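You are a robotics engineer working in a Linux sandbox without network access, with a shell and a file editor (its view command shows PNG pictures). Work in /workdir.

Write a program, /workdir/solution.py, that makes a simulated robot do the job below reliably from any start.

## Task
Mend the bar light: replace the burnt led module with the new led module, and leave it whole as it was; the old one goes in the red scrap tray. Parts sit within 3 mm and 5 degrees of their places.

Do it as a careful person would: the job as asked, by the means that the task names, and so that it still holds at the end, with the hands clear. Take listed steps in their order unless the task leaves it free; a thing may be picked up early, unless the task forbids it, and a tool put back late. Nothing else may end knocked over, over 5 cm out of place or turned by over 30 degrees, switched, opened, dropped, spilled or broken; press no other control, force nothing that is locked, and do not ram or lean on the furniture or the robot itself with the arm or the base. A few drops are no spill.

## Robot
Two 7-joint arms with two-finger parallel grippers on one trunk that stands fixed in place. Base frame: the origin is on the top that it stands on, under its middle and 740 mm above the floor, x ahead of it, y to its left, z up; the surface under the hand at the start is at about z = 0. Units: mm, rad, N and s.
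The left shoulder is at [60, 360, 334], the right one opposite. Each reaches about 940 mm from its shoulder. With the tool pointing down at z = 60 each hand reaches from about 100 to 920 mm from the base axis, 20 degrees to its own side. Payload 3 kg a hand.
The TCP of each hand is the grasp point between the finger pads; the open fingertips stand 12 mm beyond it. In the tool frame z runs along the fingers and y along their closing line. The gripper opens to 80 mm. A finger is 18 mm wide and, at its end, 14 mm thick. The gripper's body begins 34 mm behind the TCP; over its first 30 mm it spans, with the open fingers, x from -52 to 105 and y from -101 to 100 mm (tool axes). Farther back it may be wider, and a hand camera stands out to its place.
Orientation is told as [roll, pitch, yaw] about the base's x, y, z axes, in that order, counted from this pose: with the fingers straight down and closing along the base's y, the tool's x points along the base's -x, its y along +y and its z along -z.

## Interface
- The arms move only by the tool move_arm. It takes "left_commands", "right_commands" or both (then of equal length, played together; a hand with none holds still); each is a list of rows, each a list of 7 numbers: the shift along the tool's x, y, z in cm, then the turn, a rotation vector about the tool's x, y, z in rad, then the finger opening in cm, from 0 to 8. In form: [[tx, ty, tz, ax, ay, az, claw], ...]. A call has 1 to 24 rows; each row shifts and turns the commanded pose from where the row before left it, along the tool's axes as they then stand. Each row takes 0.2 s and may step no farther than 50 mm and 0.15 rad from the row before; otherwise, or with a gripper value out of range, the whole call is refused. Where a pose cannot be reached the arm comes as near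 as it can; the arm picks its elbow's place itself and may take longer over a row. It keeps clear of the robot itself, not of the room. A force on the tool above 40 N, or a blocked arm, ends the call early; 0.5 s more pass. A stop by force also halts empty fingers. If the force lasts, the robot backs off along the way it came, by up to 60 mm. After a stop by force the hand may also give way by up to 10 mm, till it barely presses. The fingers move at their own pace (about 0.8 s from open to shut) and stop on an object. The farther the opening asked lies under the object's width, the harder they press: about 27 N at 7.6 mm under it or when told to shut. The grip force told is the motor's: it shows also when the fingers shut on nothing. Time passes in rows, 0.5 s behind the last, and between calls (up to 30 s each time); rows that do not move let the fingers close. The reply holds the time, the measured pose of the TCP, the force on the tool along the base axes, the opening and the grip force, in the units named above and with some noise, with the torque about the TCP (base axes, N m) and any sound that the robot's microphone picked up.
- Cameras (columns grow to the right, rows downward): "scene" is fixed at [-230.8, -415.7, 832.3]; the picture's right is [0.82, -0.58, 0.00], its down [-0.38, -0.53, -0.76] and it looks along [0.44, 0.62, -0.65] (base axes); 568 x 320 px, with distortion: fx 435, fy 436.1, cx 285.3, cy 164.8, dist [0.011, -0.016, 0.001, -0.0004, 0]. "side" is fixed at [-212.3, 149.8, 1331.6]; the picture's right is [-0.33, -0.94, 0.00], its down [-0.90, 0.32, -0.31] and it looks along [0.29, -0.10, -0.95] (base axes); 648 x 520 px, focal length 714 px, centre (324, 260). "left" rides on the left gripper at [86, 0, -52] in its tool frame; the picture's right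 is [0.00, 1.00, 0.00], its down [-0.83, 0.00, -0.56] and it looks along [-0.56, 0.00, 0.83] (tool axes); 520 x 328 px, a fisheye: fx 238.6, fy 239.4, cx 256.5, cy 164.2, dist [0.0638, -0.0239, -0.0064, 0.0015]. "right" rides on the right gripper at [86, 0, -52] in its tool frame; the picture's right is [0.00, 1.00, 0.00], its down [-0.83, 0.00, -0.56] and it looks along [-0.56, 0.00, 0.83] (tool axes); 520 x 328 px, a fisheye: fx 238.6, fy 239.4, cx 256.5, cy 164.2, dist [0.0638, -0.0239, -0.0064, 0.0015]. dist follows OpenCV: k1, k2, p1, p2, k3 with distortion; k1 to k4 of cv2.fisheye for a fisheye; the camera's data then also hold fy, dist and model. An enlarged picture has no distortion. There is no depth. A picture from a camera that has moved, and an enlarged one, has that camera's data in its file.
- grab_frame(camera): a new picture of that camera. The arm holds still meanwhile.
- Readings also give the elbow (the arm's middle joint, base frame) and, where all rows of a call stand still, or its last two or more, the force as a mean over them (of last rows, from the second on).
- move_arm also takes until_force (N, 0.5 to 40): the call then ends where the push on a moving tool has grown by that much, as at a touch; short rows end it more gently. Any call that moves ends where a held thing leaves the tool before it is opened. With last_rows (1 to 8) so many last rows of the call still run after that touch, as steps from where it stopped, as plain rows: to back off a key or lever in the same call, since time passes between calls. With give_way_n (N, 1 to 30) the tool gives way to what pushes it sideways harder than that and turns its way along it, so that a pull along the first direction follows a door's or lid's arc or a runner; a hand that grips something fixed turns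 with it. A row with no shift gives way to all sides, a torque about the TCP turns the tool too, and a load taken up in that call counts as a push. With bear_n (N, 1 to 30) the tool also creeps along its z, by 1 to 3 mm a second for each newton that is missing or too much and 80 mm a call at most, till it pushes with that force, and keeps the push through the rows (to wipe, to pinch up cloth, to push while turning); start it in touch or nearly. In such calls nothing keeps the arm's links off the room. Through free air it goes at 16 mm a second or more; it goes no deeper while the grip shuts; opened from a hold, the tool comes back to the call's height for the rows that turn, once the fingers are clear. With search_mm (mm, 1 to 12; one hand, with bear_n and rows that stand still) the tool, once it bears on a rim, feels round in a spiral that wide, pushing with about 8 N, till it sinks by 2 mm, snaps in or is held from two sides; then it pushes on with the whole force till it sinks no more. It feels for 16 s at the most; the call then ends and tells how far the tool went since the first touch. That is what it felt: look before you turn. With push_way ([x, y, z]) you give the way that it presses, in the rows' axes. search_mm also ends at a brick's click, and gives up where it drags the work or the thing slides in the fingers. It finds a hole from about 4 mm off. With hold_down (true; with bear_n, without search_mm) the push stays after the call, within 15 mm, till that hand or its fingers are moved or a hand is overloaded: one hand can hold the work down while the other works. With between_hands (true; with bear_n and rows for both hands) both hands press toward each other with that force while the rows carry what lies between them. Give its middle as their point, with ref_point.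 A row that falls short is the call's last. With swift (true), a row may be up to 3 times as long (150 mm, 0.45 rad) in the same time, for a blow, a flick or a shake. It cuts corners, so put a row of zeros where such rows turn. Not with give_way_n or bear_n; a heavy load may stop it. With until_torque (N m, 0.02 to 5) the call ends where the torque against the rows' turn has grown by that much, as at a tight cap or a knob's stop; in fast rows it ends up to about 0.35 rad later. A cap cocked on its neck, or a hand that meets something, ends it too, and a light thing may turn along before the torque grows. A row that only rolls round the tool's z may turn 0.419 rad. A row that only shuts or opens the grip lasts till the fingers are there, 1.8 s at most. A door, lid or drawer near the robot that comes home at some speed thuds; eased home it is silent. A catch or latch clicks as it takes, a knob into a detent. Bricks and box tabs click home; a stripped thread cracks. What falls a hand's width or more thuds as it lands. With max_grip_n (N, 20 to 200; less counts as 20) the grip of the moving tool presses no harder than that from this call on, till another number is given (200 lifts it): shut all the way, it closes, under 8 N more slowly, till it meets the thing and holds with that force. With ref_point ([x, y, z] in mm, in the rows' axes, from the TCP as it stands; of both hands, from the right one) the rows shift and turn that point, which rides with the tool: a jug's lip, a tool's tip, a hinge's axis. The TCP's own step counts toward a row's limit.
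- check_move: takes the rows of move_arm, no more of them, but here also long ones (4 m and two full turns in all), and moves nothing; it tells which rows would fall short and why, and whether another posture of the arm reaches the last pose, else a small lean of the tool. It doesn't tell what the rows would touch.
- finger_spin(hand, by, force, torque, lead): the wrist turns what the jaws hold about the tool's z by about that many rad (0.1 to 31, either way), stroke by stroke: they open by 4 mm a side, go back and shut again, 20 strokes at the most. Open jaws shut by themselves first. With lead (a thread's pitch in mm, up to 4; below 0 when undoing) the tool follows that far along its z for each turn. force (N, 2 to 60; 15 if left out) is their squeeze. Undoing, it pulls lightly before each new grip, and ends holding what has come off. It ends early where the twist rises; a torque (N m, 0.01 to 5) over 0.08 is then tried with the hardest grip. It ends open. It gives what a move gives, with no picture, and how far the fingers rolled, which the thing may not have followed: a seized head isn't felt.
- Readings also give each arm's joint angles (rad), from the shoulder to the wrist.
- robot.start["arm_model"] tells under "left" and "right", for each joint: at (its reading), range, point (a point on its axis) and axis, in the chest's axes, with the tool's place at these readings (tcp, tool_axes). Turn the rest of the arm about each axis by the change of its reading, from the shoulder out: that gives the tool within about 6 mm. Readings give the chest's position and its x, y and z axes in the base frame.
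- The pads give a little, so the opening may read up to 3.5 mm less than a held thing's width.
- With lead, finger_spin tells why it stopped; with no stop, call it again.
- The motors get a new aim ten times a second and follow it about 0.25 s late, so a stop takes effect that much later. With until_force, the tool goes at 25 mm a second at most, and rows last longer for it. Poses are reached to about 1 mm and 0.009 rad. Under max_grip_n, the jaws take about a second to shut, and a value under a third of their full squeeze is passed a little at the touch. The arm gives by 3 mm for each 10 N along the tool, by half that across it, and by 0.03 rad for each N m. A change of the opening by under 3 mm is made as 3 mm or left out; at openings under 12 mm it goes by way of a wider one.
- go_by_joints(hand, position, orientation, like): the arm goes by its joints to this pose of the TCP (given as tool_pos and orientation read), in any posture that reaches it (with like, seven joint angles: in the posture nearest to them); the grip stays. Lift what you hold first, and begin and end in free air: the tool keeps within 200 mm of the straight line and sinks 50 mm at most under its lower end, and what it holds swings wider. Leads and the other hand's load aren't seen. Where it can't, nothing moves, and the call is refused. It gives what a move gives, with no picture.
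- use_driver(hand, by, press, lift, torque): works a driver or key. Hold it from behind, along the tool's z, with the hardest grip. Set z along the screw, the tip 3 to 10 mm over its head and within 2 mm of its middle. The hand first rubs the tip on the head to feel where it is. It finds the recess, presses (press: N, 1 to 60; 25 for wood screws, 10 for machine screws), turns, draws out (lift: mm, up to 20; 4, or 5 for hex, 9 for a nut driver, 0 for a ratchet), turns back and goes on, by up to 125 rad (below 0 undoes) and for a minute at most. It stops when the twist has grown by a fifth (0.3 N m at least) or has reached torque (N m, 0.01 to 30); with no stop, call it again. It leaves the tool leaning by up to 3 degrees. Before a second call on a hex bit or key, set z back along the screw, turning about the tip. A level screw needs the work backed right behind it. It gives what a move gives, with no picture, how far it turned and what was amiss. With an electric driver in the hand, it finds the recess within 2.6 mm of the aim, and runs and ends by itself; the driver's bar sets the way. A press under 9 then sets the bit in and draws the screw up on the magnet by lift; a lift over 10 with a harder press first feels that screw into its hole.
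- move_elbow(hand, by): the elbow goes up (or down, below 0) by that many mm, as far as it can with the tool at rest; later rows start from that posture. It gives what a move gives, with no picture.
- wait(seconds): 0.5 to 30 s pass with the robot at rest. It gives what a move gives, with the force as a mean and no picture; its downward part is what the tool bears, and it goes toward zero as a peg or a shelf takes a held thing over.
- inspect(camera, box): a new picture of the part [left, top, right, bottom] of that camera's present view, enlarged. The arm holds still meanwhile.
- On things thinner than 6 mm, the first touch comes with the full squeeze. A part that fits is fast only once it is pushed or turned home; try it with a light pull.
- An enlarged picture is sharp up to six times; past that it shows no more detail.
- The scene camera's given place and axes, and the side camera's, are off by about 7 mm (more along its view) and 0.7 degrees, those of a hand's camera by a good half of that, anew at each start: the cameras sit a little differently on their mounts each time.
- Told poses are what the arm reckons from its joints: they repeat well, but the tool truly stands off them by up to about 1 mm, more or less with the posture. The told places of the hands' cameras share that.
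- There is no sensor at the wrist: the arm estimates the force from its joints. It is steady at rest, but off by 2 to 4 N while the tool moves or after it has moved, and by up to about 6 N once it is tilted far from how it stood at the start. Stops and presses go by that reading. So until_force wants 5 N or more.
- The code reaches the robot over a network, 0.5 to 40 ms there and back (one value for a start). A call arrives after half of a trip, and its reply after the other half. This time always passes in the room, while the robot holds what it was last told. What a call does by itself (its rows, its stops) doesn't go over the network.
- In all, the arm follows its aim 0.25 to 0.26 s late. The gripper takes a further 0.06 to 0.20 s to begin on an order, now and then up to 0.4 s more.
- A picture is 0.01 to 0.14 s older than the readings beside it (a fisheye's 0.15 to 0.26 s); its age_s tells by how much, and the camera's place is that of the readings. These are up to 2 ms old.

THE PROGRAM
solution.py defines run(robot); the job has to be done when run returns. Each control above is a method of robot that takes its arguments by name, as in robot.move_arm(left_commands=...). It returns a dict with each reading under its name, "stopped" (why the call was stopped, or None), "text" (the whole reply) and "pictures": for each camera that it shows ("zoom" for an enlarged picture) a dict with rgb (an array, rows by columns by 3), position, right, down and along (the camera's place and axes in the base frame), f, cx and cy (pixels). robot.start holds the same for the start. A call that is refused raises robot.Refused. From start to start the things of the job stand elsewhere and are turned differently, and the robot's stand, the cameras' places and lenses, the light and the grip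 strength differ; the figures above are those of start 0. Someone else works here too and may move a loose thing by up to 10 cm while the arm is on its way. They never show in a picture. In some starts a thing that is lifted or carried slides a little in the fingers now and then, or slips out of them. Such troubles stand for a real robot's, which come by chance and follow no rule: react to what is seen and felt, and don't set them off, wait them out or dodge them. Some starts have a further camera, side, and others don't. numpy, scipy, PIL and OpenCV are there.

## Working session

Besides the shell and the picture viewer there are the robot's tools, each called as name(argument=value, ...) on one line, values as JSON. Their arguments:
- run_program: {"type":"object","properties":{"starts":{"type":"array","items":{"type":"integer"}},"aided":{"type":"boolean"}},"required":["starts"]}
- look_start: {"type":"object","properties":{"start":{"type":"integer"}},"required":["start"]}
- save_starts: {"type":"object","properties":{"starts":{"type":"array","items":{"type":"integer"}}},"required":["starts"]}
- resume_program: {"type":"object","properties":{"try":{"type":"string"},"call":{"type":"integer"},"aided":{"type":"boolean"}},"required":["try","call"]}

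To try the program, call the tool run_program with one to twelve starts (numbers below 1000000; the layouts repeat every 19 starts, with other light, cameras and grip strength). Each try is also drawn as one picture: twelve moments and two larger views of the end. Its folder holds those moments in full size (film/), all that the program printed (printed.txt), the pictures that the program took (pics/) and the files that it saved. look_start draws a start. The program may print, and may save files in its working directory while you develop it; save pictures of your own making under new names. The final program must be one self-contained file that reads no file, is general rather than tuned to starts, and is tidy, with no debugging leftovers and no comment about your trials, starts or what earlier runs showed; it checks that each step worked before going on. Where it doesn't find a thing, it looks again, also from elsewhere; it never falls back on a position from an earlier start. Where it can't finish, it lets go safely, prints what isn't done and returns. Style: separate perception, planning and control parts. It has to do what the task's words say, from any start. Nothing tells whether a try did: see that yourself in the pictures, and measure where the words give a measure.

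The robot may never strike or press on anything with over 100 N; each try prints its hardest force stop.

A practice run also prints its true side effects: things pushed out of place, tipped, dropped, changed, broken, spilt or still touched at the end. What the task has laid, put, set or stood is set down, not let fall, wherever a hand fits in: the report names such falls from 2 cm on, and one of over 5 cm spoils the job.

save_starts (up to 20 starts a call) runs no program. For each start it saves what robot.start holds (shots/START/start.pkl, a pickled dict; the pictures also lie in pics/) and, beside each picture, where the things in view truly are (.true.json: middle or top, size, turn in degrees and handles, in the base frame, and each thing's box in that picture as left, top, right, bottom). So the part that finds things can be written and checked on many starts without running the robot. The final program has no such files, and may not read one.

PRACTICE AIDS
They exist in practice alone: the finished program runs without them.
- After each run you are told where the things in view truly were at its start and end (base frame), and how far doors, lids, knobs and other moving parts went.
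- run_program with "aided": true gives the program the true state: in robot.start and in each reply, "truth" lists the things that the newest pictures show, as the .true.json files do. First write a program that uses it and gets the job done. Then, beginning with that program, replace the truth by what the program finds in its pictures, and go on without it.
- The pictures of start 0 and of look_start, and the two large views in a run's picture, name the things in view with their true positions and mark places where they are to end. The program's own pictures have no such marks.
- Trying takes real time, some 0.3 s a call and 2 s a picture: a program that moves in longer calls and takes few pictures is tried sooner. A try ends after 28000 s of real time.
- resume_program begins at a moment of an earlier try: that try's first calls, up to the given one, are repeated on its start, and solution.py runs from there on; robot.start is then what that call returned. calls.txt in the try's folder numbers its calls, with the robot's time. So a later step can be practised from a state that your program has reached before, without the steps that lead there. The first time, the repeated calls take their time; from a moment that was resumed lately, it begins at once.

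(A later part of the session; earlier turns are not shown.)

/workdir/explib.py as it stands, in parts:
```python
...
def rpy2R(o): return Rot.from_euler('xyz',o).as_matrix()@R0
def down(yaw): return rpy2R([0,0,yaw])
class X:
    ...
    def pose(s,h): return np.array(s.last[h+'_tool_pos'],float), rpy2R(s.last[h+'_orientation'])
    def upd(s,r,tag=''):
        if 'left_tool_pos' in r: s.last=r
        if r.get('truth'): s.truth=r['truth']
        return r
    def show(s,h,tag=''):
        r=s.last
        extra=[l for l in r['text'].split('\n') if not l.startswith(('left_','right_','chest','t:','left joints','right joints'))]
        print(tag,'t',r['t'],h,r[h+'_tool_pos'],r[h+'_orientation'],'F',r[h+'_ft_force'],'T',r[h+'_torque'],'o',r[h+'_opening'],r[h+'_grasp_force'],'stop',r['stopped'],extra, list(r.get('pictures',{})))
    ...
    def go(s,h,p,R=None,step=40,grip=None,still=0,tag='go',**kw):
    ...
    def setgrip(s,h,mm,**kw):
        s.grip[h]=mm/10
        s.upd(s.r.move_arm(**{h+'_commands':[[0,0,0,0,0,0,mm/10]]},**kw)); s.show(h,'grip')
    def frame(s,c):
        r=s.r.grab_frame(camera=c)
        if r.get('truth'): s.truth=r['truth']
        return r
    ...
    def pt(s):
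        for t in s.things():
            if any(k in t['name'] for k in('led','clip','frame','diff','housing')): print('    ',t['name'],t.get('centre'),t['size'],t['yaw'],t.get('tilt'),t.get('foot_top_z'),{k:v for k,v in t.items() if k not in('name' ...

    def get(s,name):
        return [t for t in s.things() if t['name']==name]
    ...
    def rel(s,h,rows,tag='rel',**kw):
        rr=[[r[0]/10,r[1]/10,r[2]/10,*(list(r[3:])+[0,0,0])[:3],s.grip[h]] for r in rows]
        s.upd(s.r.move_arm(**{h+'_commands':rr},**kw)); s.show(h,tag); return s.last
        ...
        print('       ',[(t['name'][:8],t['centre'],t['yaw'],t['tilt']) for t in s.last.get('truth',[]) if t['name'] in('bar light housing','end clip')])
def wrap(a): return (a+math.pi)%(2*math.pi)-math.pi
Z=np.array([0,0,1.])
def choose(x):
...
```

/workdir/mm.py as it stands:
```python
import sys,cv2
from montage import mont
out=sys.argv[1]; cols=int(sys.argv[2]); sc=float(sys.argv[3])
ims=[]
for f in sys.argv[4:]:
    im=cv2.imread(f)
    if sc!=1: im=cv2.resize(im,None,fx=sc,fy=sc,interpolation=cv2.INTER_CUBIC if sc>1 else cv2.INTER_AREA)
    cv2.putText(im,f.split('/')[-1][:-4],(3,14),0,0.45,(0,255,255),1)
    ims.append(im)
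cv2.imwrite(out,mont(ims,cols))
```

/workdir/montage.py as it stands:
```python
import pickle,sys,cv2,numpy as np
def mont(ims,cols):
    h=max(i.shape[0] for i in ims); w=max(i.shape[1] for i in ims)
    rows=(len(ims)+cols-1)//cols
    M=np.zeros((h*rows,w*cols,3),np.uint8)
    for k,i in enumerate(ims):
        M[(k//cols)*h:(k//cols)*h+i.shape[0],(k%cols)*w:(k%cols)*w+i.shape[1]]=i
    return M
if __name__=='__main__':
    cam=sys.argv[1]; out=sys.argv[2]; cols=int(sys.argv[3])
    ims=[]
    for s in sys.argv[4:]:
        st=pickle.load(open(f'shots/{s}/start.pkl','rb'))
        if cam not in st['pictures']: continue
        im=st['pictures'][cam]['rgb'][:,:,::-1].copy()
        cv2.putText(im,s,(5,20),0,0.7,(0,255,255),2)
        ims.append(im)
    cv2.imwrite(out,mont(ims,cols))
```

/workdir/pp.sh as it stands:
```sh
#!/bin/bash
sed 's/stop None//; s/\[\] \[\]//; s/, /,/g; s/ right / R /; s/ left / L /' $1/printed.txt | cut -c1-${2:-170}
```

View /workdir/v/a.png

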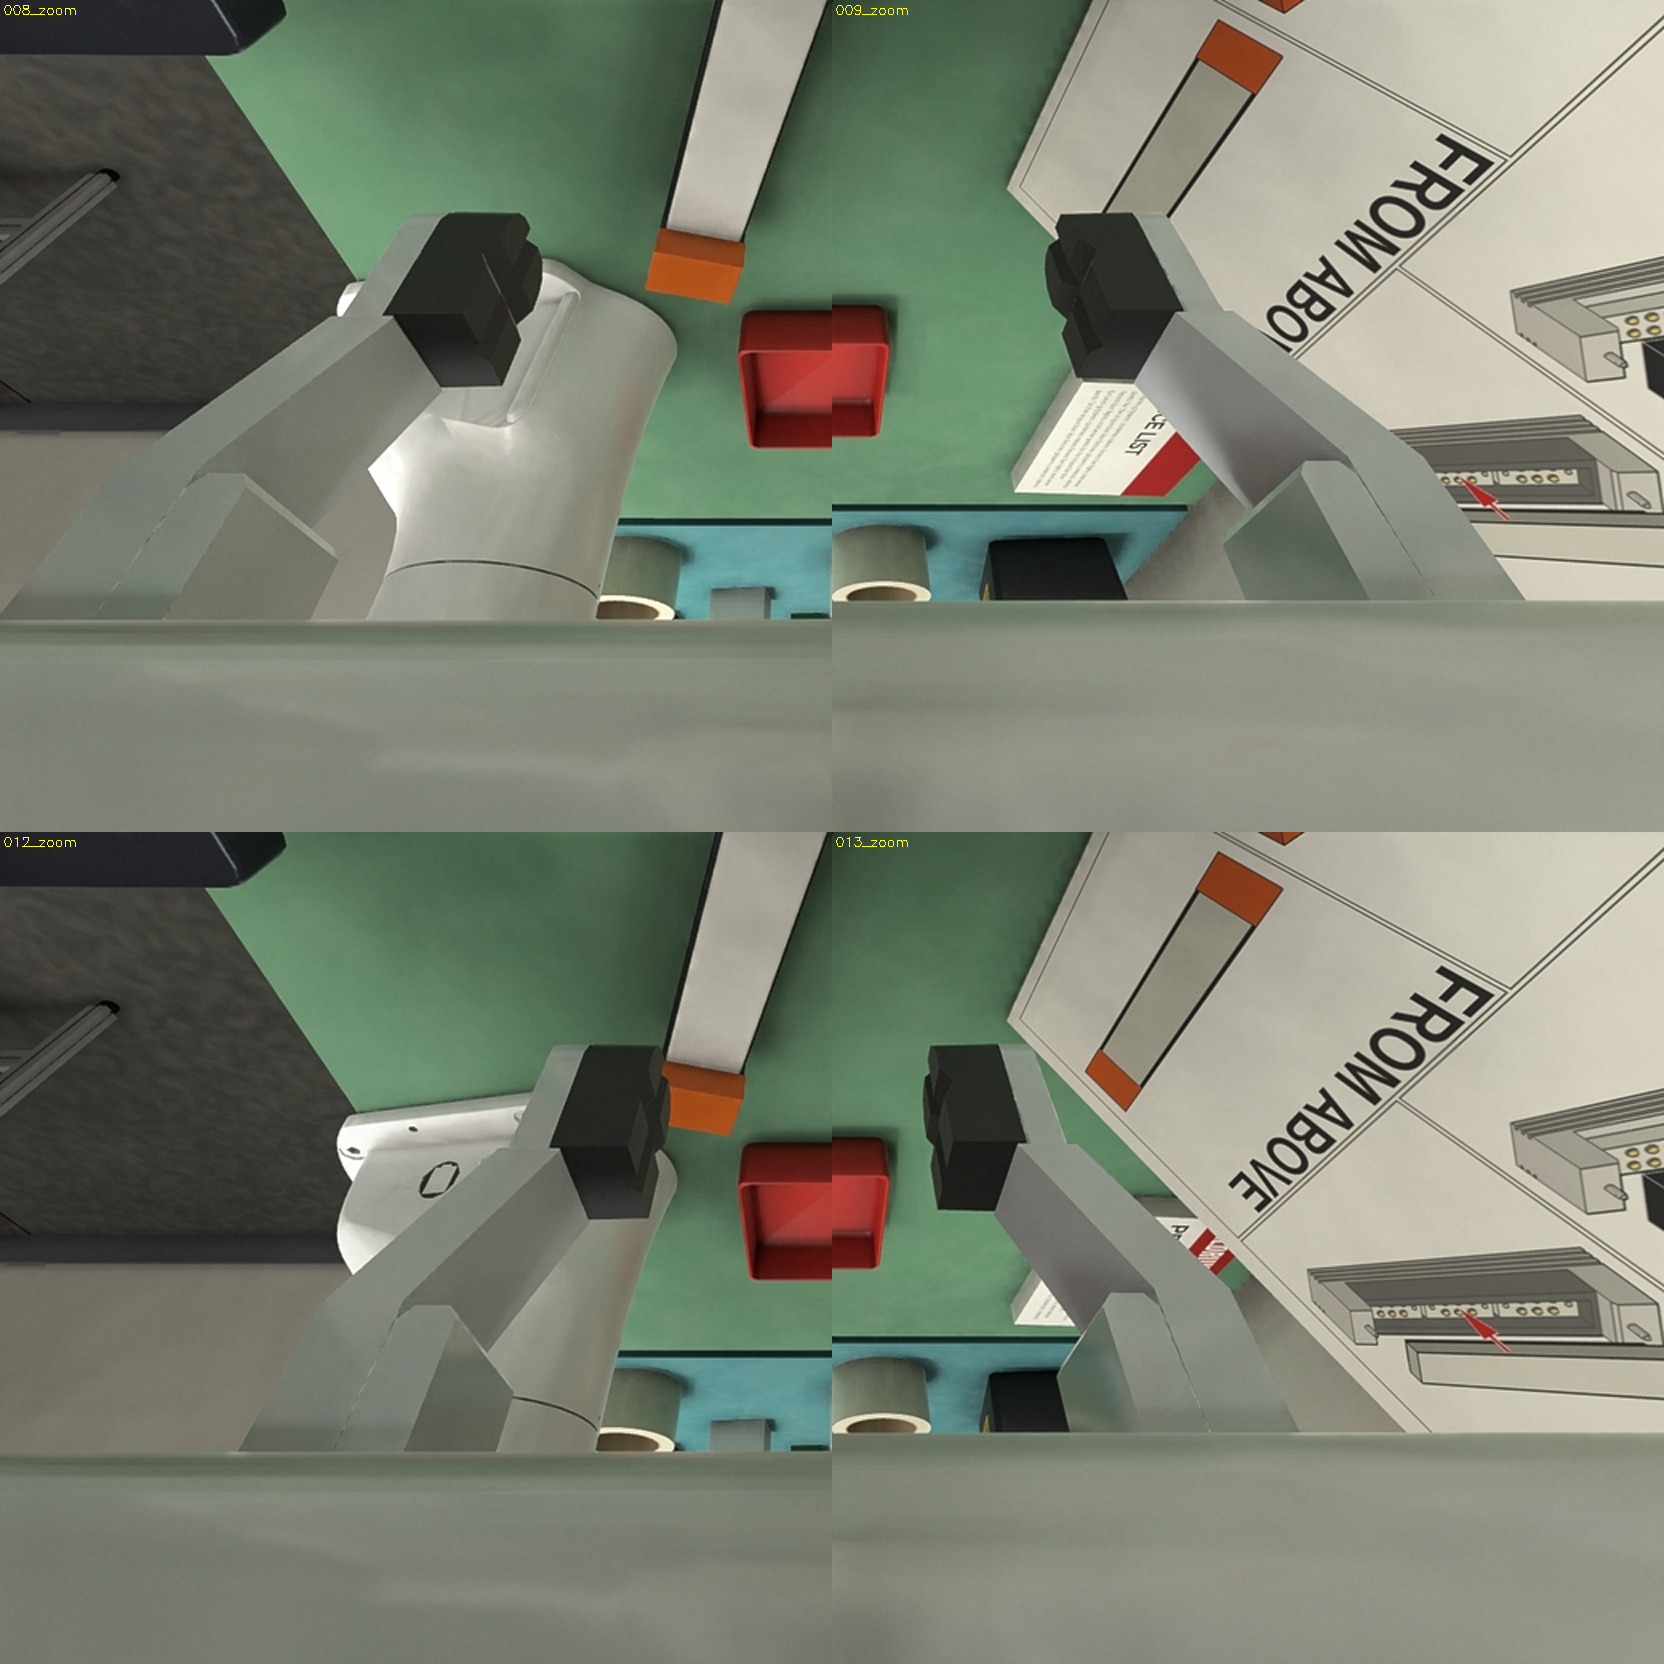

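```bash
cd /workdir
python3 - <<'E'
s=open('explib.py').read()
s=s.replace("def wrap(a)","""    def fine(s,h,p,R,n=3,tol=0.3):
        for k in range(n):
            q,Q=s.pose(h)
            if np.linalg.norm(q-p)<tol and np.linalg.norm(Rot.from_matrix(Q.T@R).as_rotvec())<0.004: break
            rows=s.rows(h,p,R); s.upd(s.r.move_arm(**{h+'_commands':rows}))
        s.show(h,f'fine{k}')
    def tr(s,*names):
        print('       ',[(t['name'][:8],t['centre'],t['yaw'],t['tilt']) for t in s.last.get('truth',[]) if t['name'] in names])
def wrap(a)""")
open('explib.py','w').write(s)
E
cat > e1.py <<'E'
def run(robot):
    x=X(robot); h,c,yaw=choose(x)
    u=np.array([math.cos(yaw),math.sin(yaw),0]); R=down(yaw)
    x.frame(h)
    S=[[0,0,0]]*2
    def pick(p,z,w,R,twist=False):
        x.go(h,p+(z+50)*Z,R,grip=w+16)
        x.go(h,p+z*Z,R,step=15); x.fine(h,p+z*Z,R)
        x.setgrip(h,0,max_grip_n=20); x.setgrip(h,0,max_grip_n=200)
        if twist: x.rel(h,[[0,0,0,0,0,.02],[0,0,-1,0,0,-.04],[0,0,-1,0,0,.02]]+S,'twist')
        x.go(h,p+(z+12)*Z,R,step=3,still=2)
        x.go(h,p+(z+55)*Z,R)
    def put(p,z,w,R):
        x.go(h,p+(z+90)*Z,R)
        x.go(h,p+(z+8)*Z,R)
        x.go(h,p+(z-5)*Z,R,step=3,until_force=6)
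        x.setgrip(h,w+16)
        x.go(h,p+(z+90)*Z,R)
    pick(c+103*u,58,44,R,True); put(np.array([200,130,0]),14,44,R)
    pick(c-103*u,58,44,R,True); put(np.array([140,110,0.]),14,44,R)
    pick(c,31,44,R); x.frame(h); put(np.array([125,-150,0.]),15,44,R)
    x.go(h,c+110*Z,R); x.frame(h); x.pt()
    print('STATE')
    b=np.array(x.get('burnt led module')[0]['centre'],float); k=round((b-c)@u/60); p=c+60*k*u
    x.go(h,p+70*Z,R,grip=44); x.frame(h); robot.inspect(camera=h,box=[190,120,330,260])
    x.go(h,p+30*Z,R,step=15); x.fine(h,p+30*Z,R)
    x.setgrip(h,0,max_grip_n=20); x.setgrip(h,0,max_grip_n=200)
    for k in range(8): x.rel(h,[[0,0,-1]]+S,'up')
    x.tr('burnt led module','bar light housing')
    x.rel(h,[[0,0,0,0,0,.02],[0,0,-1,0,0,-.04],[0,0,-1,0,0,.02]]+S,'twist')
    x.go(h,p+65*Z,R,step=5); x.frame(h); robot.inspect(camera=h,box=[180,130,340,290])
    x.tr('burnt led module','bar light housing')
    x.go(h,p+40*Z,R,step=10); x.fine(h,p+40*Z,R)
    for k in range(9): x.rel(h,[[0,0,2]]+S,'dn')
    x.tr('burnt led module','bar light housing')
E
cat explib.py e1.py > solution.py
```

```text
(no output)
```

run_program(starts=[5], aided=true)

```text
start 5: the program ran to its end; ended at 96 s after 86 calls; force stops 0; side effects: bl burnt is still touched; picture: runs/008_start5/film.png
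truly, at the start (base frame, mm): bar light housing middle [209.0, -60.0, 26.0], turned -83.0 degrees; led module middle [240.0, 233.0, 17.0], turned -51.0 degrees; glare frame middle [209.0, -60.0, 25.0], turned -83.0 degrees; opal diffuser middle [209.0, -60.0, 36.0], turned -83.0 degrees; end clip middle [197.0, 42.0, 52.0], turned -83.0 degrees; end clip middle [222.0, -163.0, 52.0], turned -83.0 degrees; scrap top [230.0, -290.0, 4.0], turned -90.0 degrees; leaflet middle [427.0, 25.0, 133.0], turned -94.0 degrees; price list book middle [500.0, -410.0, 8.0], turned -94.0 degrees; red scrap tray middle [230.0, -290.0, 15.0], turned -90.0 degrees; black antistatic tote middle [500.0, 440.0, 28.0], turned -91.0 degrees
truly, at the end (base frame, mm): bar light housing middle [209.0, -60.0, 26.0], turned -83.0 degrees; led module middle [202.0, 0.0, 21.0], turned -83.0 degrees; led module middle [240.0, 233.0, 17.0], turned -51.0 degrees; led module middle [216.0, -119.0, 21.0], turned -83.0 degrees; glare frame middle [124.0, -151.0, 9.0], turned -83.0 degrees; opal diffuser middle [124.0, -150.0, 20.0], turned -83.0 degrees; end clip middle [139.0, 111.0, 8.0], turned -83.0 degrees; end clip middle [204.0, 132.0, 8.0], turned -81.0 degrees; burnt led module middle [209.0, -60.0, 21.0], turned -83.0 degrees; scrap top [230.0, -290.0, 4.0], turned -90.0 degrees; red scrap tray middle [230.0, -290.0, 15.0], turned -90.0 degrees; leaflet middle [427.0, 25.0, 133.0], turned -94.0 degrees; cream tape roll middle [300.0, -700.0, 24.0], turned -90.0 degrees; price list book middle [500.0, -410.0, 8.0], turned -94.0 degrees
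 left [209.7, -60.6, 34.2] [-0.005, 0.004, -1.442] F [0.9, -1.0, -1.4] T [0.19, 0.2, -0.13] o 25.2 27.4 stop None [] []
up t 77.5 left [209.8, -60.4, 35.5] [-0.005, 0.004, -1.442] F [0.9, -0.3, -1.1] T [0.2, 0.16, -0.14] o 25.2 27.3 stop None [] []
up t 78.7 left [209.8, -60.7, 36.7] [-0.005, 0.004, -1.442] F [0.4, 0.0, -1.2] T [0.11, 0.2, -0.19] o 25.2 27.3 stop None [] []
up t 79.8 left [210.0, -60.7, 37.2] [-0.005, 0.004, -1.442] F [0.3, -0.1, -1.2] T [0.14, 0.13, -0.21] o 25.2 27.4 stop None [] []
        [('bar ligh', [209.0, -60.0, 26.0], -83.0, 0), ('burnt le', [210.0, -60.0, 28.0], -83.0, 0)]
twist t 81.3 left [209.8, -60.6, 39.3] [-0.005, 0.004, -1.443] F [0.0, -0.9, -1.6] T [0.24, 0.06, -0.2] o 25.2 27.7 stop None [] []
go t 83.0 left [208.7, -60.4, 65.6] [0.002, 0.007, -1.452] F [1.1, -0.5, -1.0] T [0.13, 0.23, -0.14] o 25.2 27.7 stop None [] []
        [('bar ligh', [209.0, -60.0, 26.0], -83.0, 0), ('burnt le', [208.0, -60.0, 57.0], -84.0, 0)]
go t 84.1 left [209.6, -60.4, 40.1] [-0.004, -0.005, -1.451] F [0.4, 0.2, -0.2] T [-0.13, 0.1, -0.03] o 25.2 27.3 stop None [] []
fine2 t 86.2 left [209.5, -60.4, 40.1] [-0.004, -0.005, -1.45] F [-0.7, -0.8, -1.1] T [0.1, -0.13, -0.02] o 25.2 27.5 stop None [] []
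dn t 87.3 left [208.8, -59.7, 37.9] [-0.004, -0.005, -1.45] F [0.3, -0.4, -0.1] T [0.17, 0.09, -0.01] o 25.2 27.7 stop None [] []
dn t 88.4 left [208.8, -59.7, 35.9] [-0.004, -0.005, -1.45] F [0.3, -1.4, -0.5] T [0.33, 0.05, 0.05] o 25.2 28.0 stop None [] []
dn t 89.5 left [209.2, -60.2, 34.6] [-0.002, -0.005, -1.45] F [1.8, -2.6, 2.1] T [0.16, 0.01, 0.01] o 25.2 27.5 stop None [] []
dn t 90.7 left [209.0, -59.8, 31.8] [-0.007, 0.002, -1.449] F [0.0, -0.7, 0.2] T [0.11, -0.02, -0.02] o 25.2 27.5 stop None [] []
dn t 91.8 left [209.0, -59.9, 30.3] [-0.005, 0.002, -1.449] F [-0.6, -0.7, 1.8] T [0.09, 0.04, -0.07] o 25.2 27.5 stop None [] []
dn t 92.9 left [209.1, -59.9, 30.3] [-0.004, 0.002, -1.449] F [-1.4, 0.6, 6.8] T [0.12, -0.01, -0.04] o 25.2 27.6 stop None [] []
dn t 94.0 left [209.1, -60.0, 30.3] [-0.004, 0.002, -1.449] F [-2.2, 2.5, 13.1] T [0.14, -0.01, -0.06] o 25.2 27.3 stop None [] []
dn t 95.1 left [209.1, -60.0, 30.3] [-0.005, 0.002, -1.449] F [-2.9, 4.2, 19.1] T [0.15, 0.02, -0.05] o 25.2 27.8 stop None [] []
dn t 96.2 left [209.2, -60.1, 30.2] [-0.007, 0.0, -1.45] F [-3.6, 6.0, 25.6] T [0.13, 0.12, -0.09] o 25.2 27.9 stop None [] []
        [('bar ligh', [209.0, -60.0, 26.0], -83.0, 0), ('burnt le', [209.0, -60.0, 21.0], -83.0, 0)]
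```

```bash
cd /workdir; ./pp.sh runs/008_start5 150 | grep -E '^(fine|twist|grip|up)' | sed "s/ T \[[^]]*\]//" | head -32; P=runs/008_start5/pics; ls $P | grep png | tr '\n' ' ';  F=$(ls $P/*.png | tail -6); python3 mm.py v/a.png 3 1.2 $F; grep -n inspect runs/008_start5/calls.txt
```

```text
fine2 t 12.3 L [221.4,-162.8,57.8] [0.003,-0.002,-1.451] F [0.4,-1.1,-0.6] o 60.1 0.0  
grip t 14.1 L [221.4,-162.8,57.8] [0.003,-0.002,-1.451] F [0.3,-1.1,-0.3] o 43.9 16.5  
grip t 15.3 L [221.4,-162.8,57.8] [0.003,-0.002,-1.451] F [0.4,-1.2,-0.4] o 43.7 27.3  
twist t 16.8 L [221.7,-163.1,59.5] [0.003,-0.002,-1.449] F [0.9,0.3,-1.1] o 43.7 27.5  ['heard: pop'] []
grip t 25.9 L [200.3,131.0,13.4] [-0.002,-0.002,-1.452] F [0.9,-0.6,-1.0] o 59.6 0.1  
fine2 t 32.0 L [196.3,42.0,58.4] [-0.005,0.0,-1.452] F [0.3,-0.2,-0.9] o 59.6 0.1  
grip t 33.9 L [196.2,41.3,58.2] [-0.007,-0.001,-1.45] F [1.5,-2.9,-1.1] o 43.9 17.1  
grip t 35.1 L [196.9,41.9,58.3] [-0.007,-0.002,-1.452] F [-1.4,-2.1,-1.6] o 43.7 27.9  
twist t 36.6 L [196.9,42.0,59.8] [-0.002,0.0,-1.448] F [-0.7,0.2,-1.3] o 43.7 27.6  ['heard: pop'] []
grip t 44.1 L [139.7,109.9,13.8] [-0.003,0.003,-1.449] F [0.3,0.4,-0.6] o 59.6 0.1  
fine2 t 51.0 L [209.3,-59.4,31.4] [0.002,0.0,-1.452] F [0.1,0.6,0.3] o 59.6 0.1  
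grip t 52.8 L [209.0,-59.4,31.2] [0.002,0.0,-1.452] F [0.3,0.7,0.1] o 43.7 16.8  
grip t 54.0 L [208.9,-59.4,31.2] [0.002,-0.002,-1.452] F [0.5,0.7,0.0] o 43.7 27.9  
grip t 61.5 L [124.5,-150.4,20.8] [0.002,-0.002,-1.449] F [0.8,-0.5,-0.9] o 60.5 0.0  
fine2 t 68.2 L [209.8,-60.9,29.4] [-0.004,0.004,-1.442] F [1.0,-1.2,-1.8] o 44.3 0.1  
grip t 69.7 L [209.6,-61.0,30.2] [-0.005,0.004,-1.442] F [1.5,-0.6,-1.7] o 25.4 18.9  
grip t 70.9 L [209.5,-61.0,30.2] [-0.005,0.004,-1.442] F [1.5,-0.7,-1.5] o 25.2 27.4  
up t 72.0 L [209.6,-61.0,30.2] [-0.005,0.004,-1.442] F [1.4,-0.8,-1.5] o 25.2 27.3  
up t 73.1 L [209.7,-60.7,31.8] [-0.005,0.004,-1.442] F [1.6,-0.9,-1.9] o 25.2 27.5  
up t 74.2 L [209.9,-60.8,32.3] [-0.005,0.004,-1.442] F [1.2,-1.0,-2.2] o 25.2 27.7  
up t 75.3 L [209.8,-60.7,33.3] [-0.005,0.004,-1.442] F [1.4,-0.8,-1.8] o 25.2 27.7  
up t 76.5 L [209.7,-60.6,34.2] [-0.005,0.004,-1.442] F [0.9,-1.0,-1.4] o 25.2 27.4  
up t 77.5 L [209.8,-60.4,35.5] [-0.005,0.004,-1.442] F [0.9,-0.3,-1.1] o 25.2 27.3  
up t 78.7 L [209.8,-60.7,36.7] [-0.005,0.004,-1.442] F [0.4,0.0,-1.2] o 25.2 27.3  
up t 79.8 L [210.0,-60.7,37.2] [-0.005,0.004,-1.442] F [0.3,-0.1,-1.2] o 25.2 27.4  
twist t 81.3 L [209.8,-60.6,39.3] [-0.005,0.004,-1.443] F [0.0,-0.9,-1.6] o 25.2 27.7  
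fine2 t 86.2 L [209.5,-60.4,40.1] [-0.004,-0.005,-1.45] F [-0.7,-0.8,-1.1] o 25.2 27.5  
000_left.png 000_right.png 000_scene.png 000_side.png 006_left.png 055_left.png 063_left.png 065_left.png 066_zoom.png 086_left.png 087_zoom.png 55:55 64.9 s inspect
73:73 83.0 s inspect
```

View /workdir/v/a.png

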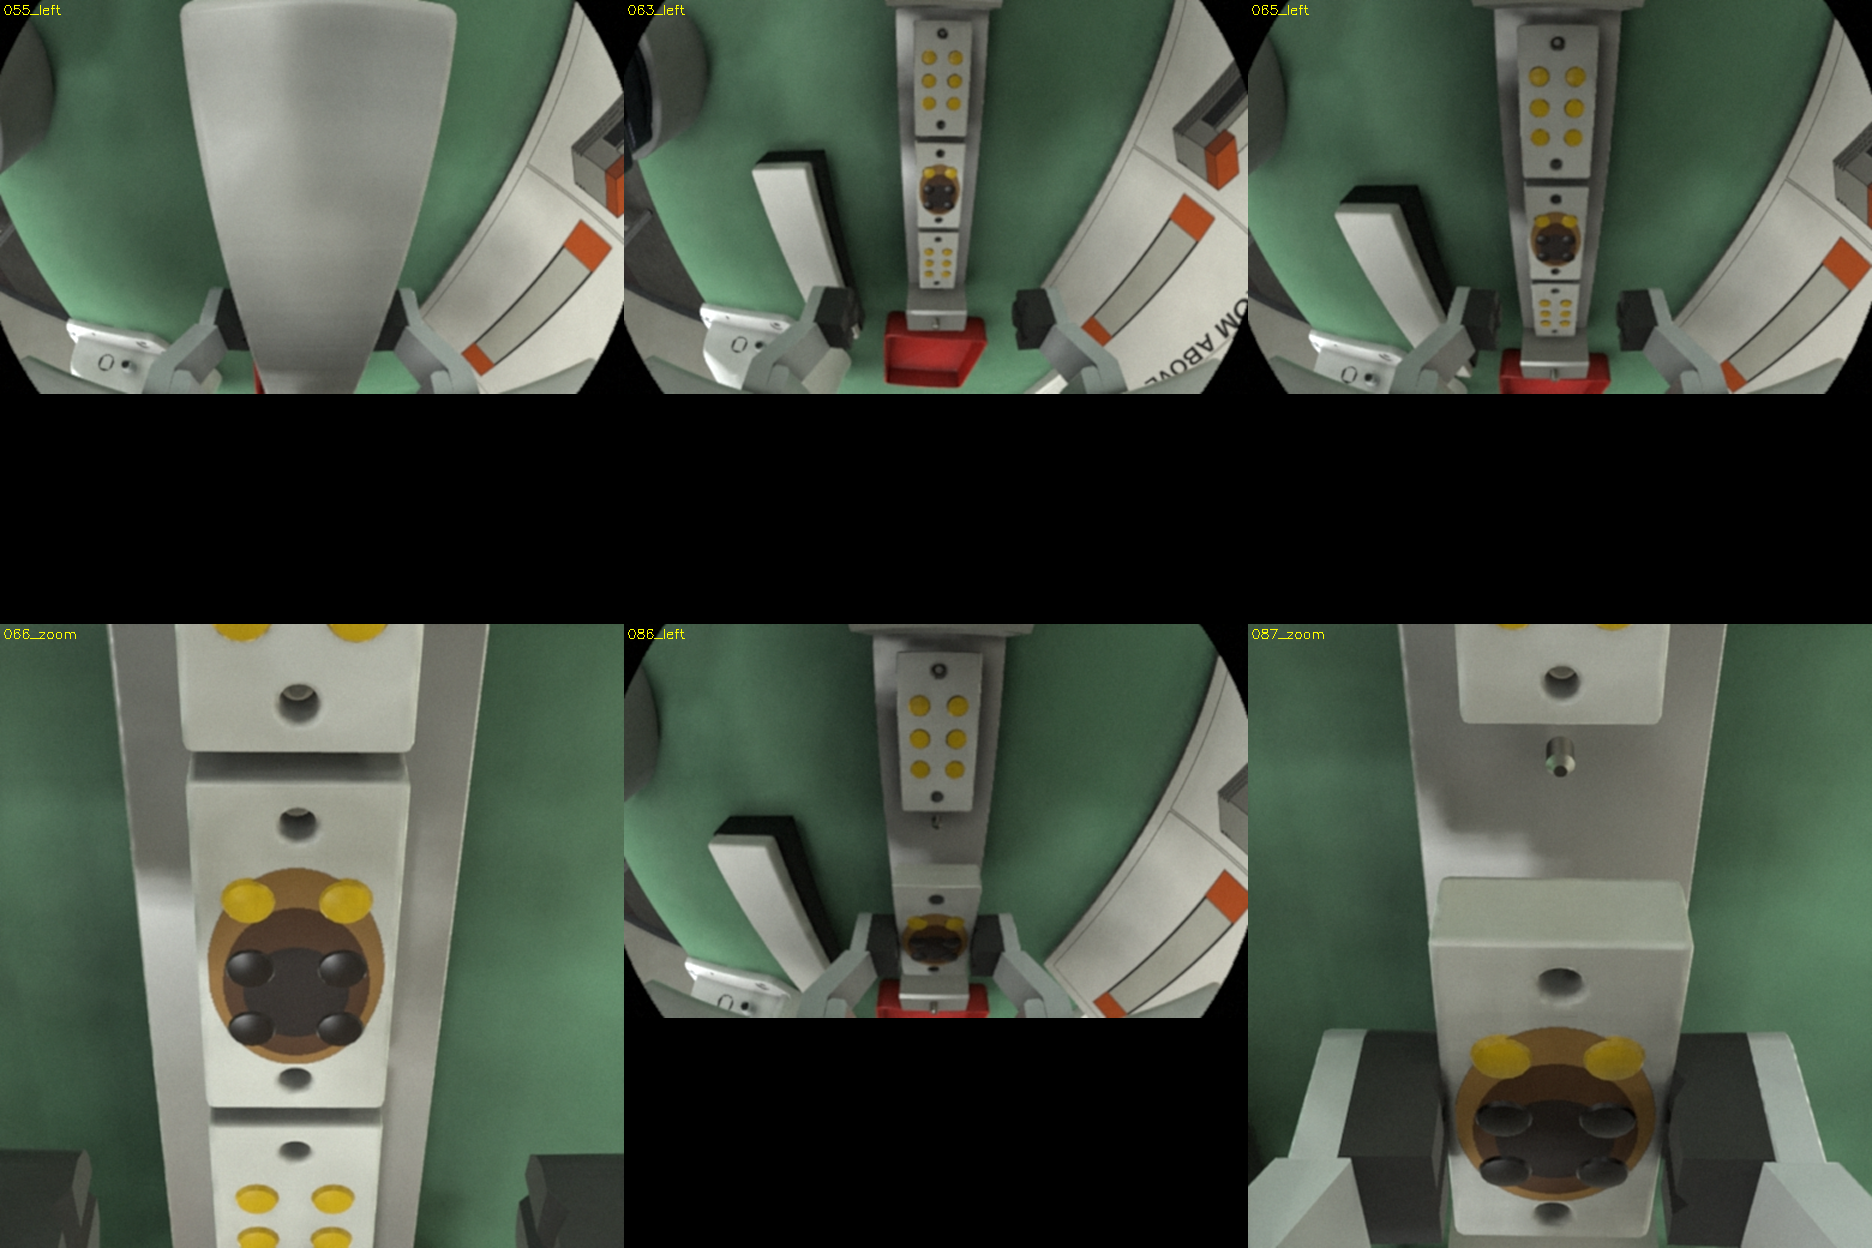

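```bash
cd /workdir; ./pp.sh runs/008_start5 250 | grep -B3 -A1 -E '^grip t 61.5'
cat > e1.py <<'E'
def run(robot):
    x=X(robot); h='left'; x.grip[h]=0
    yaw=-1.449; R=down(yaw); p=np.array([209.1,-60.0,0])
    S=[[0,0,0]]*2
    x.frame(h)
    for d in ([0,0],[1,0],[2,0],[3,0],[0,1],[0,2],[0,3],[-2,0],[0,-2]):
        H=x.get('bar light housing')[0]
        q=p+R@np.array([*d,0.])
        x.go(h,q+42*Z,R,step=10); x.fine(h,q+42*Z,R)
        print(d)
        x.rel(h,[[0,0,2]]*8,'dn',until_force=8)
        x.rel(h,[[0,0,0]]*3,'rest')
        x.tr('burnt led module','bar light housing')
        if x.pose(h)[0][2]<31.5: p[:2]=x.pose(h)[0][:2]
        x.rel(h,[[0,0,-3]]*4,'up')
E
cat explib.py e1.py > solution.py
```

```text
go t 58.3 L [126.6,-150.3,105.8] [0.002,-0.002,-1.447] F [0.9,-0.5,-2.5] T [0.2,0.1,-0.11] o 43.5 27.1  
go t 59.4 L [123.6,-149.6,22.7] [0.0,-0.002,-1.449] F [-0.9,-0.5,-1.6] T [0.1,-0.02,-0.03] o 43.5 27.2  
go t 60.6 L [124.5,-150.3,20.8] [0.002,-0.002,-1.449] F [0.4,0.2,-1.1] T [-0.01,0.02,-0.01] o 43.5 26.5 stop stopped in row 3 (left hand): the force on the tool changed by as much as was asked; the commanded pose now lies on the row's line,as far alo
grip t 61.5 L [124.5,-150.4,20.8] [0.002,-0.002,-1.449] F [0.8,-0.5,-0.9] T [0.15,0.06,0.01] o 60.5 0.0  
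go t 62.6 L [125.5,-149.1,105.3] [-0.003,0.002,-1.45] F [0.2,-1.2,-0.5] T [0.19,0.05,-0.03] o 60.5 0.0  
```

resume_program(try="runs/008_start5", call=73, aided=true)

```text
start 5: the program ran to its end; ended at 148 s after 64 calls; force stops 0; side effects: bl burnt is still touched; picture: runs/009_start5/film.png
truly, at the start (base frame, mm): bar light housing middle [209.0, -60.0, 26.0], turned -83.0 degrees; led module middle [240.0, 233.0, 17.0], turned -51.0 degrees; glare frame middle [209.0, -60.0, 25.0], turned -83.0 degrees; opal diffuser middle [209.0, -60.0, 36.0], turned -83.0 degrees; end clip middle [197.0, 42.0, 52.0], turned -83.0 degrees; end clip middle [222.0, -163.0, 52.0], turned -83.0 degrees; scrap top [230.0, -290.0, 4.0], turned -90.0 degrees; leaflet middle [427.0, 25.0, 133.0], turned -94.0 degrees; price list book middle [500.0, -410.0, 8.0], turned -94.0 degrees; red scrap tray middle [230.0, -290.0, 15.0], turned -90.0 degrees; black antistatic tote middle [500.0, 440.0, 28.0], turned -91.0 degrees
truly, at the end (base frame, mm): bar light housing middle [208.0, -60.0, 26.0], turned -83.0 degrees; led module middle [201.0, -1.0, 21.0], turned -83.0 degrees; led module middle [240.0, 233.0, 17.0], turned -51.0 degrees; led module middle [215.0, -120.0, 21.0], turned -83.0 degrees; glare frame middle [124.0, -151.0, 9.0], turned -83.0 degrees; opal diffuser middle [124.0, -150.0, 20.0], turned -83.0 degrees; end clip middle [139.0, 111.0, 8.0], turned -83.0 degrees; end clip middle [204.0, 132.0, 8.0], turned -81.0 degrees; burnt led module middle [207.0, -61.0, 33.0], turned -83.0 degrees; scrap top [230.0, -290.0, 4.0], turned -90.0 degrees; leaflet middle [427.0, 25.0, 133.0], turned -94.0 degrees; red scrap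 tray middle [230.0, -290.0, 15.0], turned -90.0 degrees; cream tape roll middle [300.0, -700.0, 24.0], turned -90.0 degrees; price list book middle [500.0, -410.0, 8.0], turned -94.0 degrees
[211.0, -58.5, 36.1] [-0.002, 0.002, -1.452] F [1.7, -1.5, 0.3] T [0.29, 0.25, 0.01] o 25.2 27.3 stop None [] []
        [('bar ligh', [208.0, -58.0, 26.0], -83.0, 0), ('burnt le', [211.0, -58.0, 27.0], -83.0, 0)]
up t 133.1 left [211.1, -58.6, 48.3] [-0.002, 0.002, -1.454] F [0.5, 0.2, -2.2] T [0.11, 0.11, -0.2] o 25.2 27.2 stop None [] []
go t 133.8 left [208.8, -59.6, 41.5] [0.002, -0.003, -1.444] F [0.7, -0.3, -0.6] T [0.17, 0.15, 0.09] o 25.2 27.6 stop None [] []
fine2 t 135.9 left [209.3, -60.6, 42.2] [0.004, -0.004, -1.443] F [0.2, 0.4, -0.9] T [0.03, 0.05, -0.09] o 25.2 27.6 stop None [] []
[-2, 0]
dn t 138.0 left [208.9, -60.5, 30.1] [0.004, -0.004, -1.443] F [1.0, -0.4, 0.2] T [0.17, 0.19, 0.1] o 25.2 27.2 stop stopped in row 8 (left hand): the force on the tool changed by as much as was asked; the commanded pose now lies on the row's line, as far along as the tool got ["stopped in row 8 (left hand): the force on the tool changed by as much as was asked; the commanded pose now lies on the row's line, as far along as the tool got"] []
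rest t 139.1 left [208.9, -60.5, 30.1] [0.004, -0.004, -1.443] F [0.9, -0.7, 0.1] T [0.17, 0.16, 0.1] o 25.2 27.5 stop None [] []
        [('bar ligh', [209.0, -60.0, 26.0], -83.0, 0), ('burnt le', [209.0, -60.0, 21.0], -83.0, 0)]
up t 140.4 left [208.9, -60.3, 42.2] [0.004, -0.004, -1.443] F [1.0, -1.5, -1.7] T [0.24, 0.2, -0.18] o 25.2 27.6 stop None [] []
go t 141.1 left [206.9, -60.6, 42.2] [0.0, 0.003, -1.452] F [1.7, -1.0, -1.5] T [0.24, 0.28, -0.07] o 25.2 27.7 stop None [] []
fine2 t 143.2 left [207.8, -61.1, 41.9] [0.004, 0.0, -1.454] F [-0.3, -1.3, -0.4] T [0.21, -0.04, -0.06] o 25.2 27.7 stop None [] []
[0, -2]
dn t 145.3 left [207.8, -61.2, 30.1] [0.002, -0.002, -1.452] F [0.4, -1.4, 0.3] T [0.21, 0.07, 0.02] o 25.2 27.5 stop stopped in row 8 (left hand): the force on the tool changed by as much as was asked; the commanded pose now lies on the row's line, as far along as the tool got ["stopped in row 8 (left hand): the force on the tool changed by as much as was asked; the commanded pose now lies on the row's line, as far along as the tool got"] []
rest t 146.4 left [208.0, -61.1, 30.1] [0.002, -0.002, -1.45] F [0.3, -1.5, 0.3] T [0.24, 0.05, 0.02] o 25.2 27.4 stop None [] []
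        [('bar ligh', [208.0, -60.0, 26.0], -83.0, 0), ('burnt le', [208.0, -60.0, 21.0], -83.0, 0)]
up t 147.7 left [207.4, -61.1, 42.1] [0.002, -0.002, -1.45] F [-0.4, -0.3, -1.7] T [0.16, -0.03, -0.09] o 25.2 27.5 stop None [] []
```

```bash
cd /workdir; ./pp.sh runs/009_start5 120 | grep -v -E '^(up|go|dn)' | sed "s/ T \[[^]]*\]//; s/ o 2.*//"
```

```text
fine2 t 86.2 L [208.4,-60.7,41.4] [0.005,0.0,-1.452] F [1.1,-1.0,-1.6]
[0,0]
rest t 89.4 L [209.5,-60.6,30.0] [0.005,0.0,-1.45] F [0.6,-0.1,0.6]
        [('bar ligh',[209.0,-60.0,26.0],-83.0,0),('burnt le',[209.0,-60.0,21.0],-84.0,0)]
fine2 t 93.5 L [209.0,-60.6,41.6] [-0.002,0.001,-1.45] F [0.6,-0.4,0.3]
[1,0]
rest t 96.8 L [209.0,-60.3,30.0] [-0.002,0.001,-1.45] F [1.3,-0.5,1.2]
        [('bar ligh',[209.0,-60.0,26.0],-83.0,0),('burnt le',[209.0,-60.0,21.0],-83.0,0)]
fine2 t 101.0 L [209.0,-58.0,42.2] [-0.002,0.002,-1.45] F [1.4,-1.2,0.2]
[2,0]
rest t 104.3 L [208.3,-58.6,30.1] [-0.002,0.002,-1.45] F [0.2,0.5,0.4]
        [('bar ligh',[208.0,-58.0,26.0],-83.0,0),('burnt le',[208.0,-58.0,21.0],-83.0,0)]
fine2 t 108.4 L [207.7,-56.2,41.9] [-0.002,-0.005,-1.452] F [-0.3,-0.4,-1.1]
[3,0]
rest t 110.9 L [207.5,-55.9,36.1] [-0.002,-0.003,-1.452] F [0.2,-1.0,0.9]
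        [('bar ligh',[208.0,-58.0,26.0],-83.0,0),('burnt le',[207.0,-55.0,27.0],-83.0,0)]
fine2 t 115.0 L [208.7,-58.3,42.3] [-0.007,0.003,-1.444] F [1.1,-0.1,-1.0]
[0,1]
rest t 118.4 L [208.9,-58.5,30.2] [-0.005,0.0,-1.442] F [0.2,0.4,0.0]
        [('bar ligh',[208.0,-58.0,26.0],-83.0,0),('burnt le',[208.0,-58.0,21.0],-83.0,0)]
fine2 t 122.5 L [211.1,-58.0,41.7] [0.002,-0.005,-1.445] F [1.4,-0.3,-1.1]
[0,2]
rest t 125.0 L [210.9,-57.9,36.2] [-0.002,0.002,-1.452] F [0.9,-0.1,-0.5]
        [('bar ligh',[208.0,-58.0,26.0],-83.0,0),('burnt le',[211.0,-57.0,27.0],-83.0,0)]
fine2 t 129.2 L [211.4,-58.4,42.7] [-0.002,0.002,-1.452] F [1.5,-0.3,-0.8]
[0,3]
rest t 131.8 L [211.0,-58.5,36.1] [-0.002,0.002,-1.452] F [1.7,-1.5,0.3]
        [('bar ligh',[208.0,-58.0,26.0],-83.0,0),('burnt le',[211.0,-58.0,27.0],-83.0,0)]
fine2 t 135.9 L [209.3,-60.6,42.2] [0.004,-0.004,-1.443] F [0.2,0.4,-0.9]
[-2,0]
rest t 139.1 L [208.9,-60.5,30.1] [0.004,-0.004,-1.443] F [0.9,-0.7,0.1]
        [('bar ligh',[209.0,-60.0,26.0],-83.0,0),('burnt le',[209.0,-60.0,21.0],-83.0,0)]
fine2 t 143.2 L [207.8,-61.1,41.9] [0.004,0.0,-1.454] F [-0.3,-1.3,-0.4]
[0,-2]
rest t 146.4 L [208.0,-61.1,30.1] [0.002,-0.002,-1.45] F [0.3,-1.5,0.3]
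        [('bar ligh',[208.0,-60.0,26.0],-83.0,0),('burnt le',[208.0,-60.0,21.0],-83.0,0)]
```

```bash
cd /workdir
cat > e1.py <<'E'
def run(robot):
    x=X(robot); h='left'
    aim=list(x.pose(h))
    def mv(p,R,step,still=0,**kw):
        rows=x.rows(h,p,R,step,frm=tuple(aim))+[[0,0,0,0,0,0,x.grip[h]]]*still
        x.upd(robot.move_arm(left_commands=rows,**kw)); aim[:]=[np.array(p,float),R]
        q,Q=x.pose(h)
        return np.round(q-p,1).tolist(), np.round(Rot.from_matrix(Q@R.T).as_rotvec()*1000).astype(int).tolist(), x.last[h+'_ft_force'][2], x.last['stopped'] and 'STOP'
    x.go('right',[400,-560,400],down(0))
    p,R=x.pose(h); mv([p[0],p[1],370],down(0),40); mv([300,50,350],down(-0.7),40); mv([230,-50,200],down(-1.4),40)
    rng=np.random.default_rng(0)
    for k in range(8):
        p=np.array([rng.uniform(170,230),rng.uniform(-150,50),0]); R=down(rng.uniform(-1.8,-1))
        print('A',mv(p+170*Z,R,30),mv(p+130*Z,R,15),mv(p+130*Z,R,15,still=4))
        print('  B',mv(p+120*Z,R,2),mv(p+110*Z,R,2),mv(p+100*Z,R,2,until_force=6))
        q,Q=x.pose(h); e=(p+100*Z)-q
        print('  C',np.round(e,1),np.round(np.array(mv(p+100*Z+e,R,2)[0])+e,1),np.round(np.array(mv(p+95*Z+e,R,1)[0])+e,1),np.round(np.array(mv(p+90*Z+e,R,1)[0])+e,1))
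E
cat explib.py e1.py > solution.py
python3 - <<'E'
import pickle,numpy as np
from explib import *
for s in range(0,19,3):
    st=pickle.load(open(f'shots/{s}/start.pkl','rb'))
    for h in('left','right'):
        P=st['pictures'][h]; R=rpy2R(st[h+'_orientation']); p=np.array(st[h+'_tool_pos'])
        print(s,h,np.round(R.T@(P['position']-p),1),np.round(R.T@P['along'],3),P['f'],P['cx'],P['cy'],P['fy'],P['dist'],P['rgb'].shape)
E
```

```text
0 left [ 85.7   0.3 -51.3] [-0.562 -0.001  0.827] 238.6 256.5 164.2 239.4 [ 0.0638 -0.0239 -0.0064  0.0015] (328, 520, 3)
0 right [ 86.6   0.8 -53.9] [-0.563  0.     0.827] 238.6 256.5 164.2 239.4 [ 0.0638 -0.0239 -0.0064  0.0015] (328, 520, 3)
3 left [ 86.5   0.5 -51.6] [-0.56   0.     0.829] 238.6 256.5 164.2 239.4 [ 0.0638 -0.0239 -0.0064  0.0015] (328, 520, 3)
3 right [ 85.8   0.2 -51.9] [-0.56   0.     0.829] 238.6 256.5 164.2 239.4 [ 0.0638 -0.0239 -0.0064  0.0015] (328, 520, 3)
6 left [ 87.    0.1 -51.6] [-0.563 -0.001  0.826] 238.6 256.5 164.2 239.4 [ 0.0638 -0.0239 -0.0064  0.0015] (328, 520, 3)
6 right [ 87.3  -0.8 -53.6] [-0.563 -0.002  0.827] 238.6 256.5 164.2 239.4 [ 0.0638 -0.0239 -0.0064  0.0015] (328, 520, 3)
9 left [ 86.8  -0.5 -51.4] [-0.562  0.     0.827] 238.6 256.5 164.2 239.4 [ 0.0638 -0.0239 -0.0064  0.0015] (328, 520, 3)
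9 right [ 86.4  -0.7 -53.6] [-0.563 -0.001  0.827] 238.6 256.5 164.2 239.4 [ 0.0638 -0.0239 -0.0064  0.0015] (328, 520, 3)
12 left [ 85.9   0.4 -51.7] [-0.563 -0.     0.826] 238.6 256.5 164.2 239.4 [ 0.0638 -0.0239 -0.0064  0.0015] (328, 520, 3)
12 right [ 86.1   0.7 -53.4] [-0.563  0.     0.826] 238.6 256.5 164.2 239.4 [ 0.0638 -0.0239 -0.0064  0.0015] (328, 520, 3)
15 left [ 86.5  -0.2 -51.8] [-0.562 -0.002  0.827] 238.6 256.5 164.2 239.4 [ 0.0638 -0.0239 -0.0064  0.0015] (328, 520, 3)
15 right [ 86.2  -0.8 -53.3] [-0.562 -0.001  0.827] 238.6 256.5 164.2 239.4 [ 0.0638 -0.0239 -0.0064  0.0015] (328, 520, 3)
18 left [ 86.9  -0.  -51.2] [-0.561  0.     0.828] 238.6 256.5 164.2 239.4 [ 0.0638 -0.0239 -0.0064  0.0015] (328, 520, 3)
18 right [ 86.7  -0.9 -54.2] [-0.561  0.001  0.828] 238.6 256.5 164.2 239.4 [ 0.0638 -0.0239 -0.0064  0.0015] (328, 520, 3)
```

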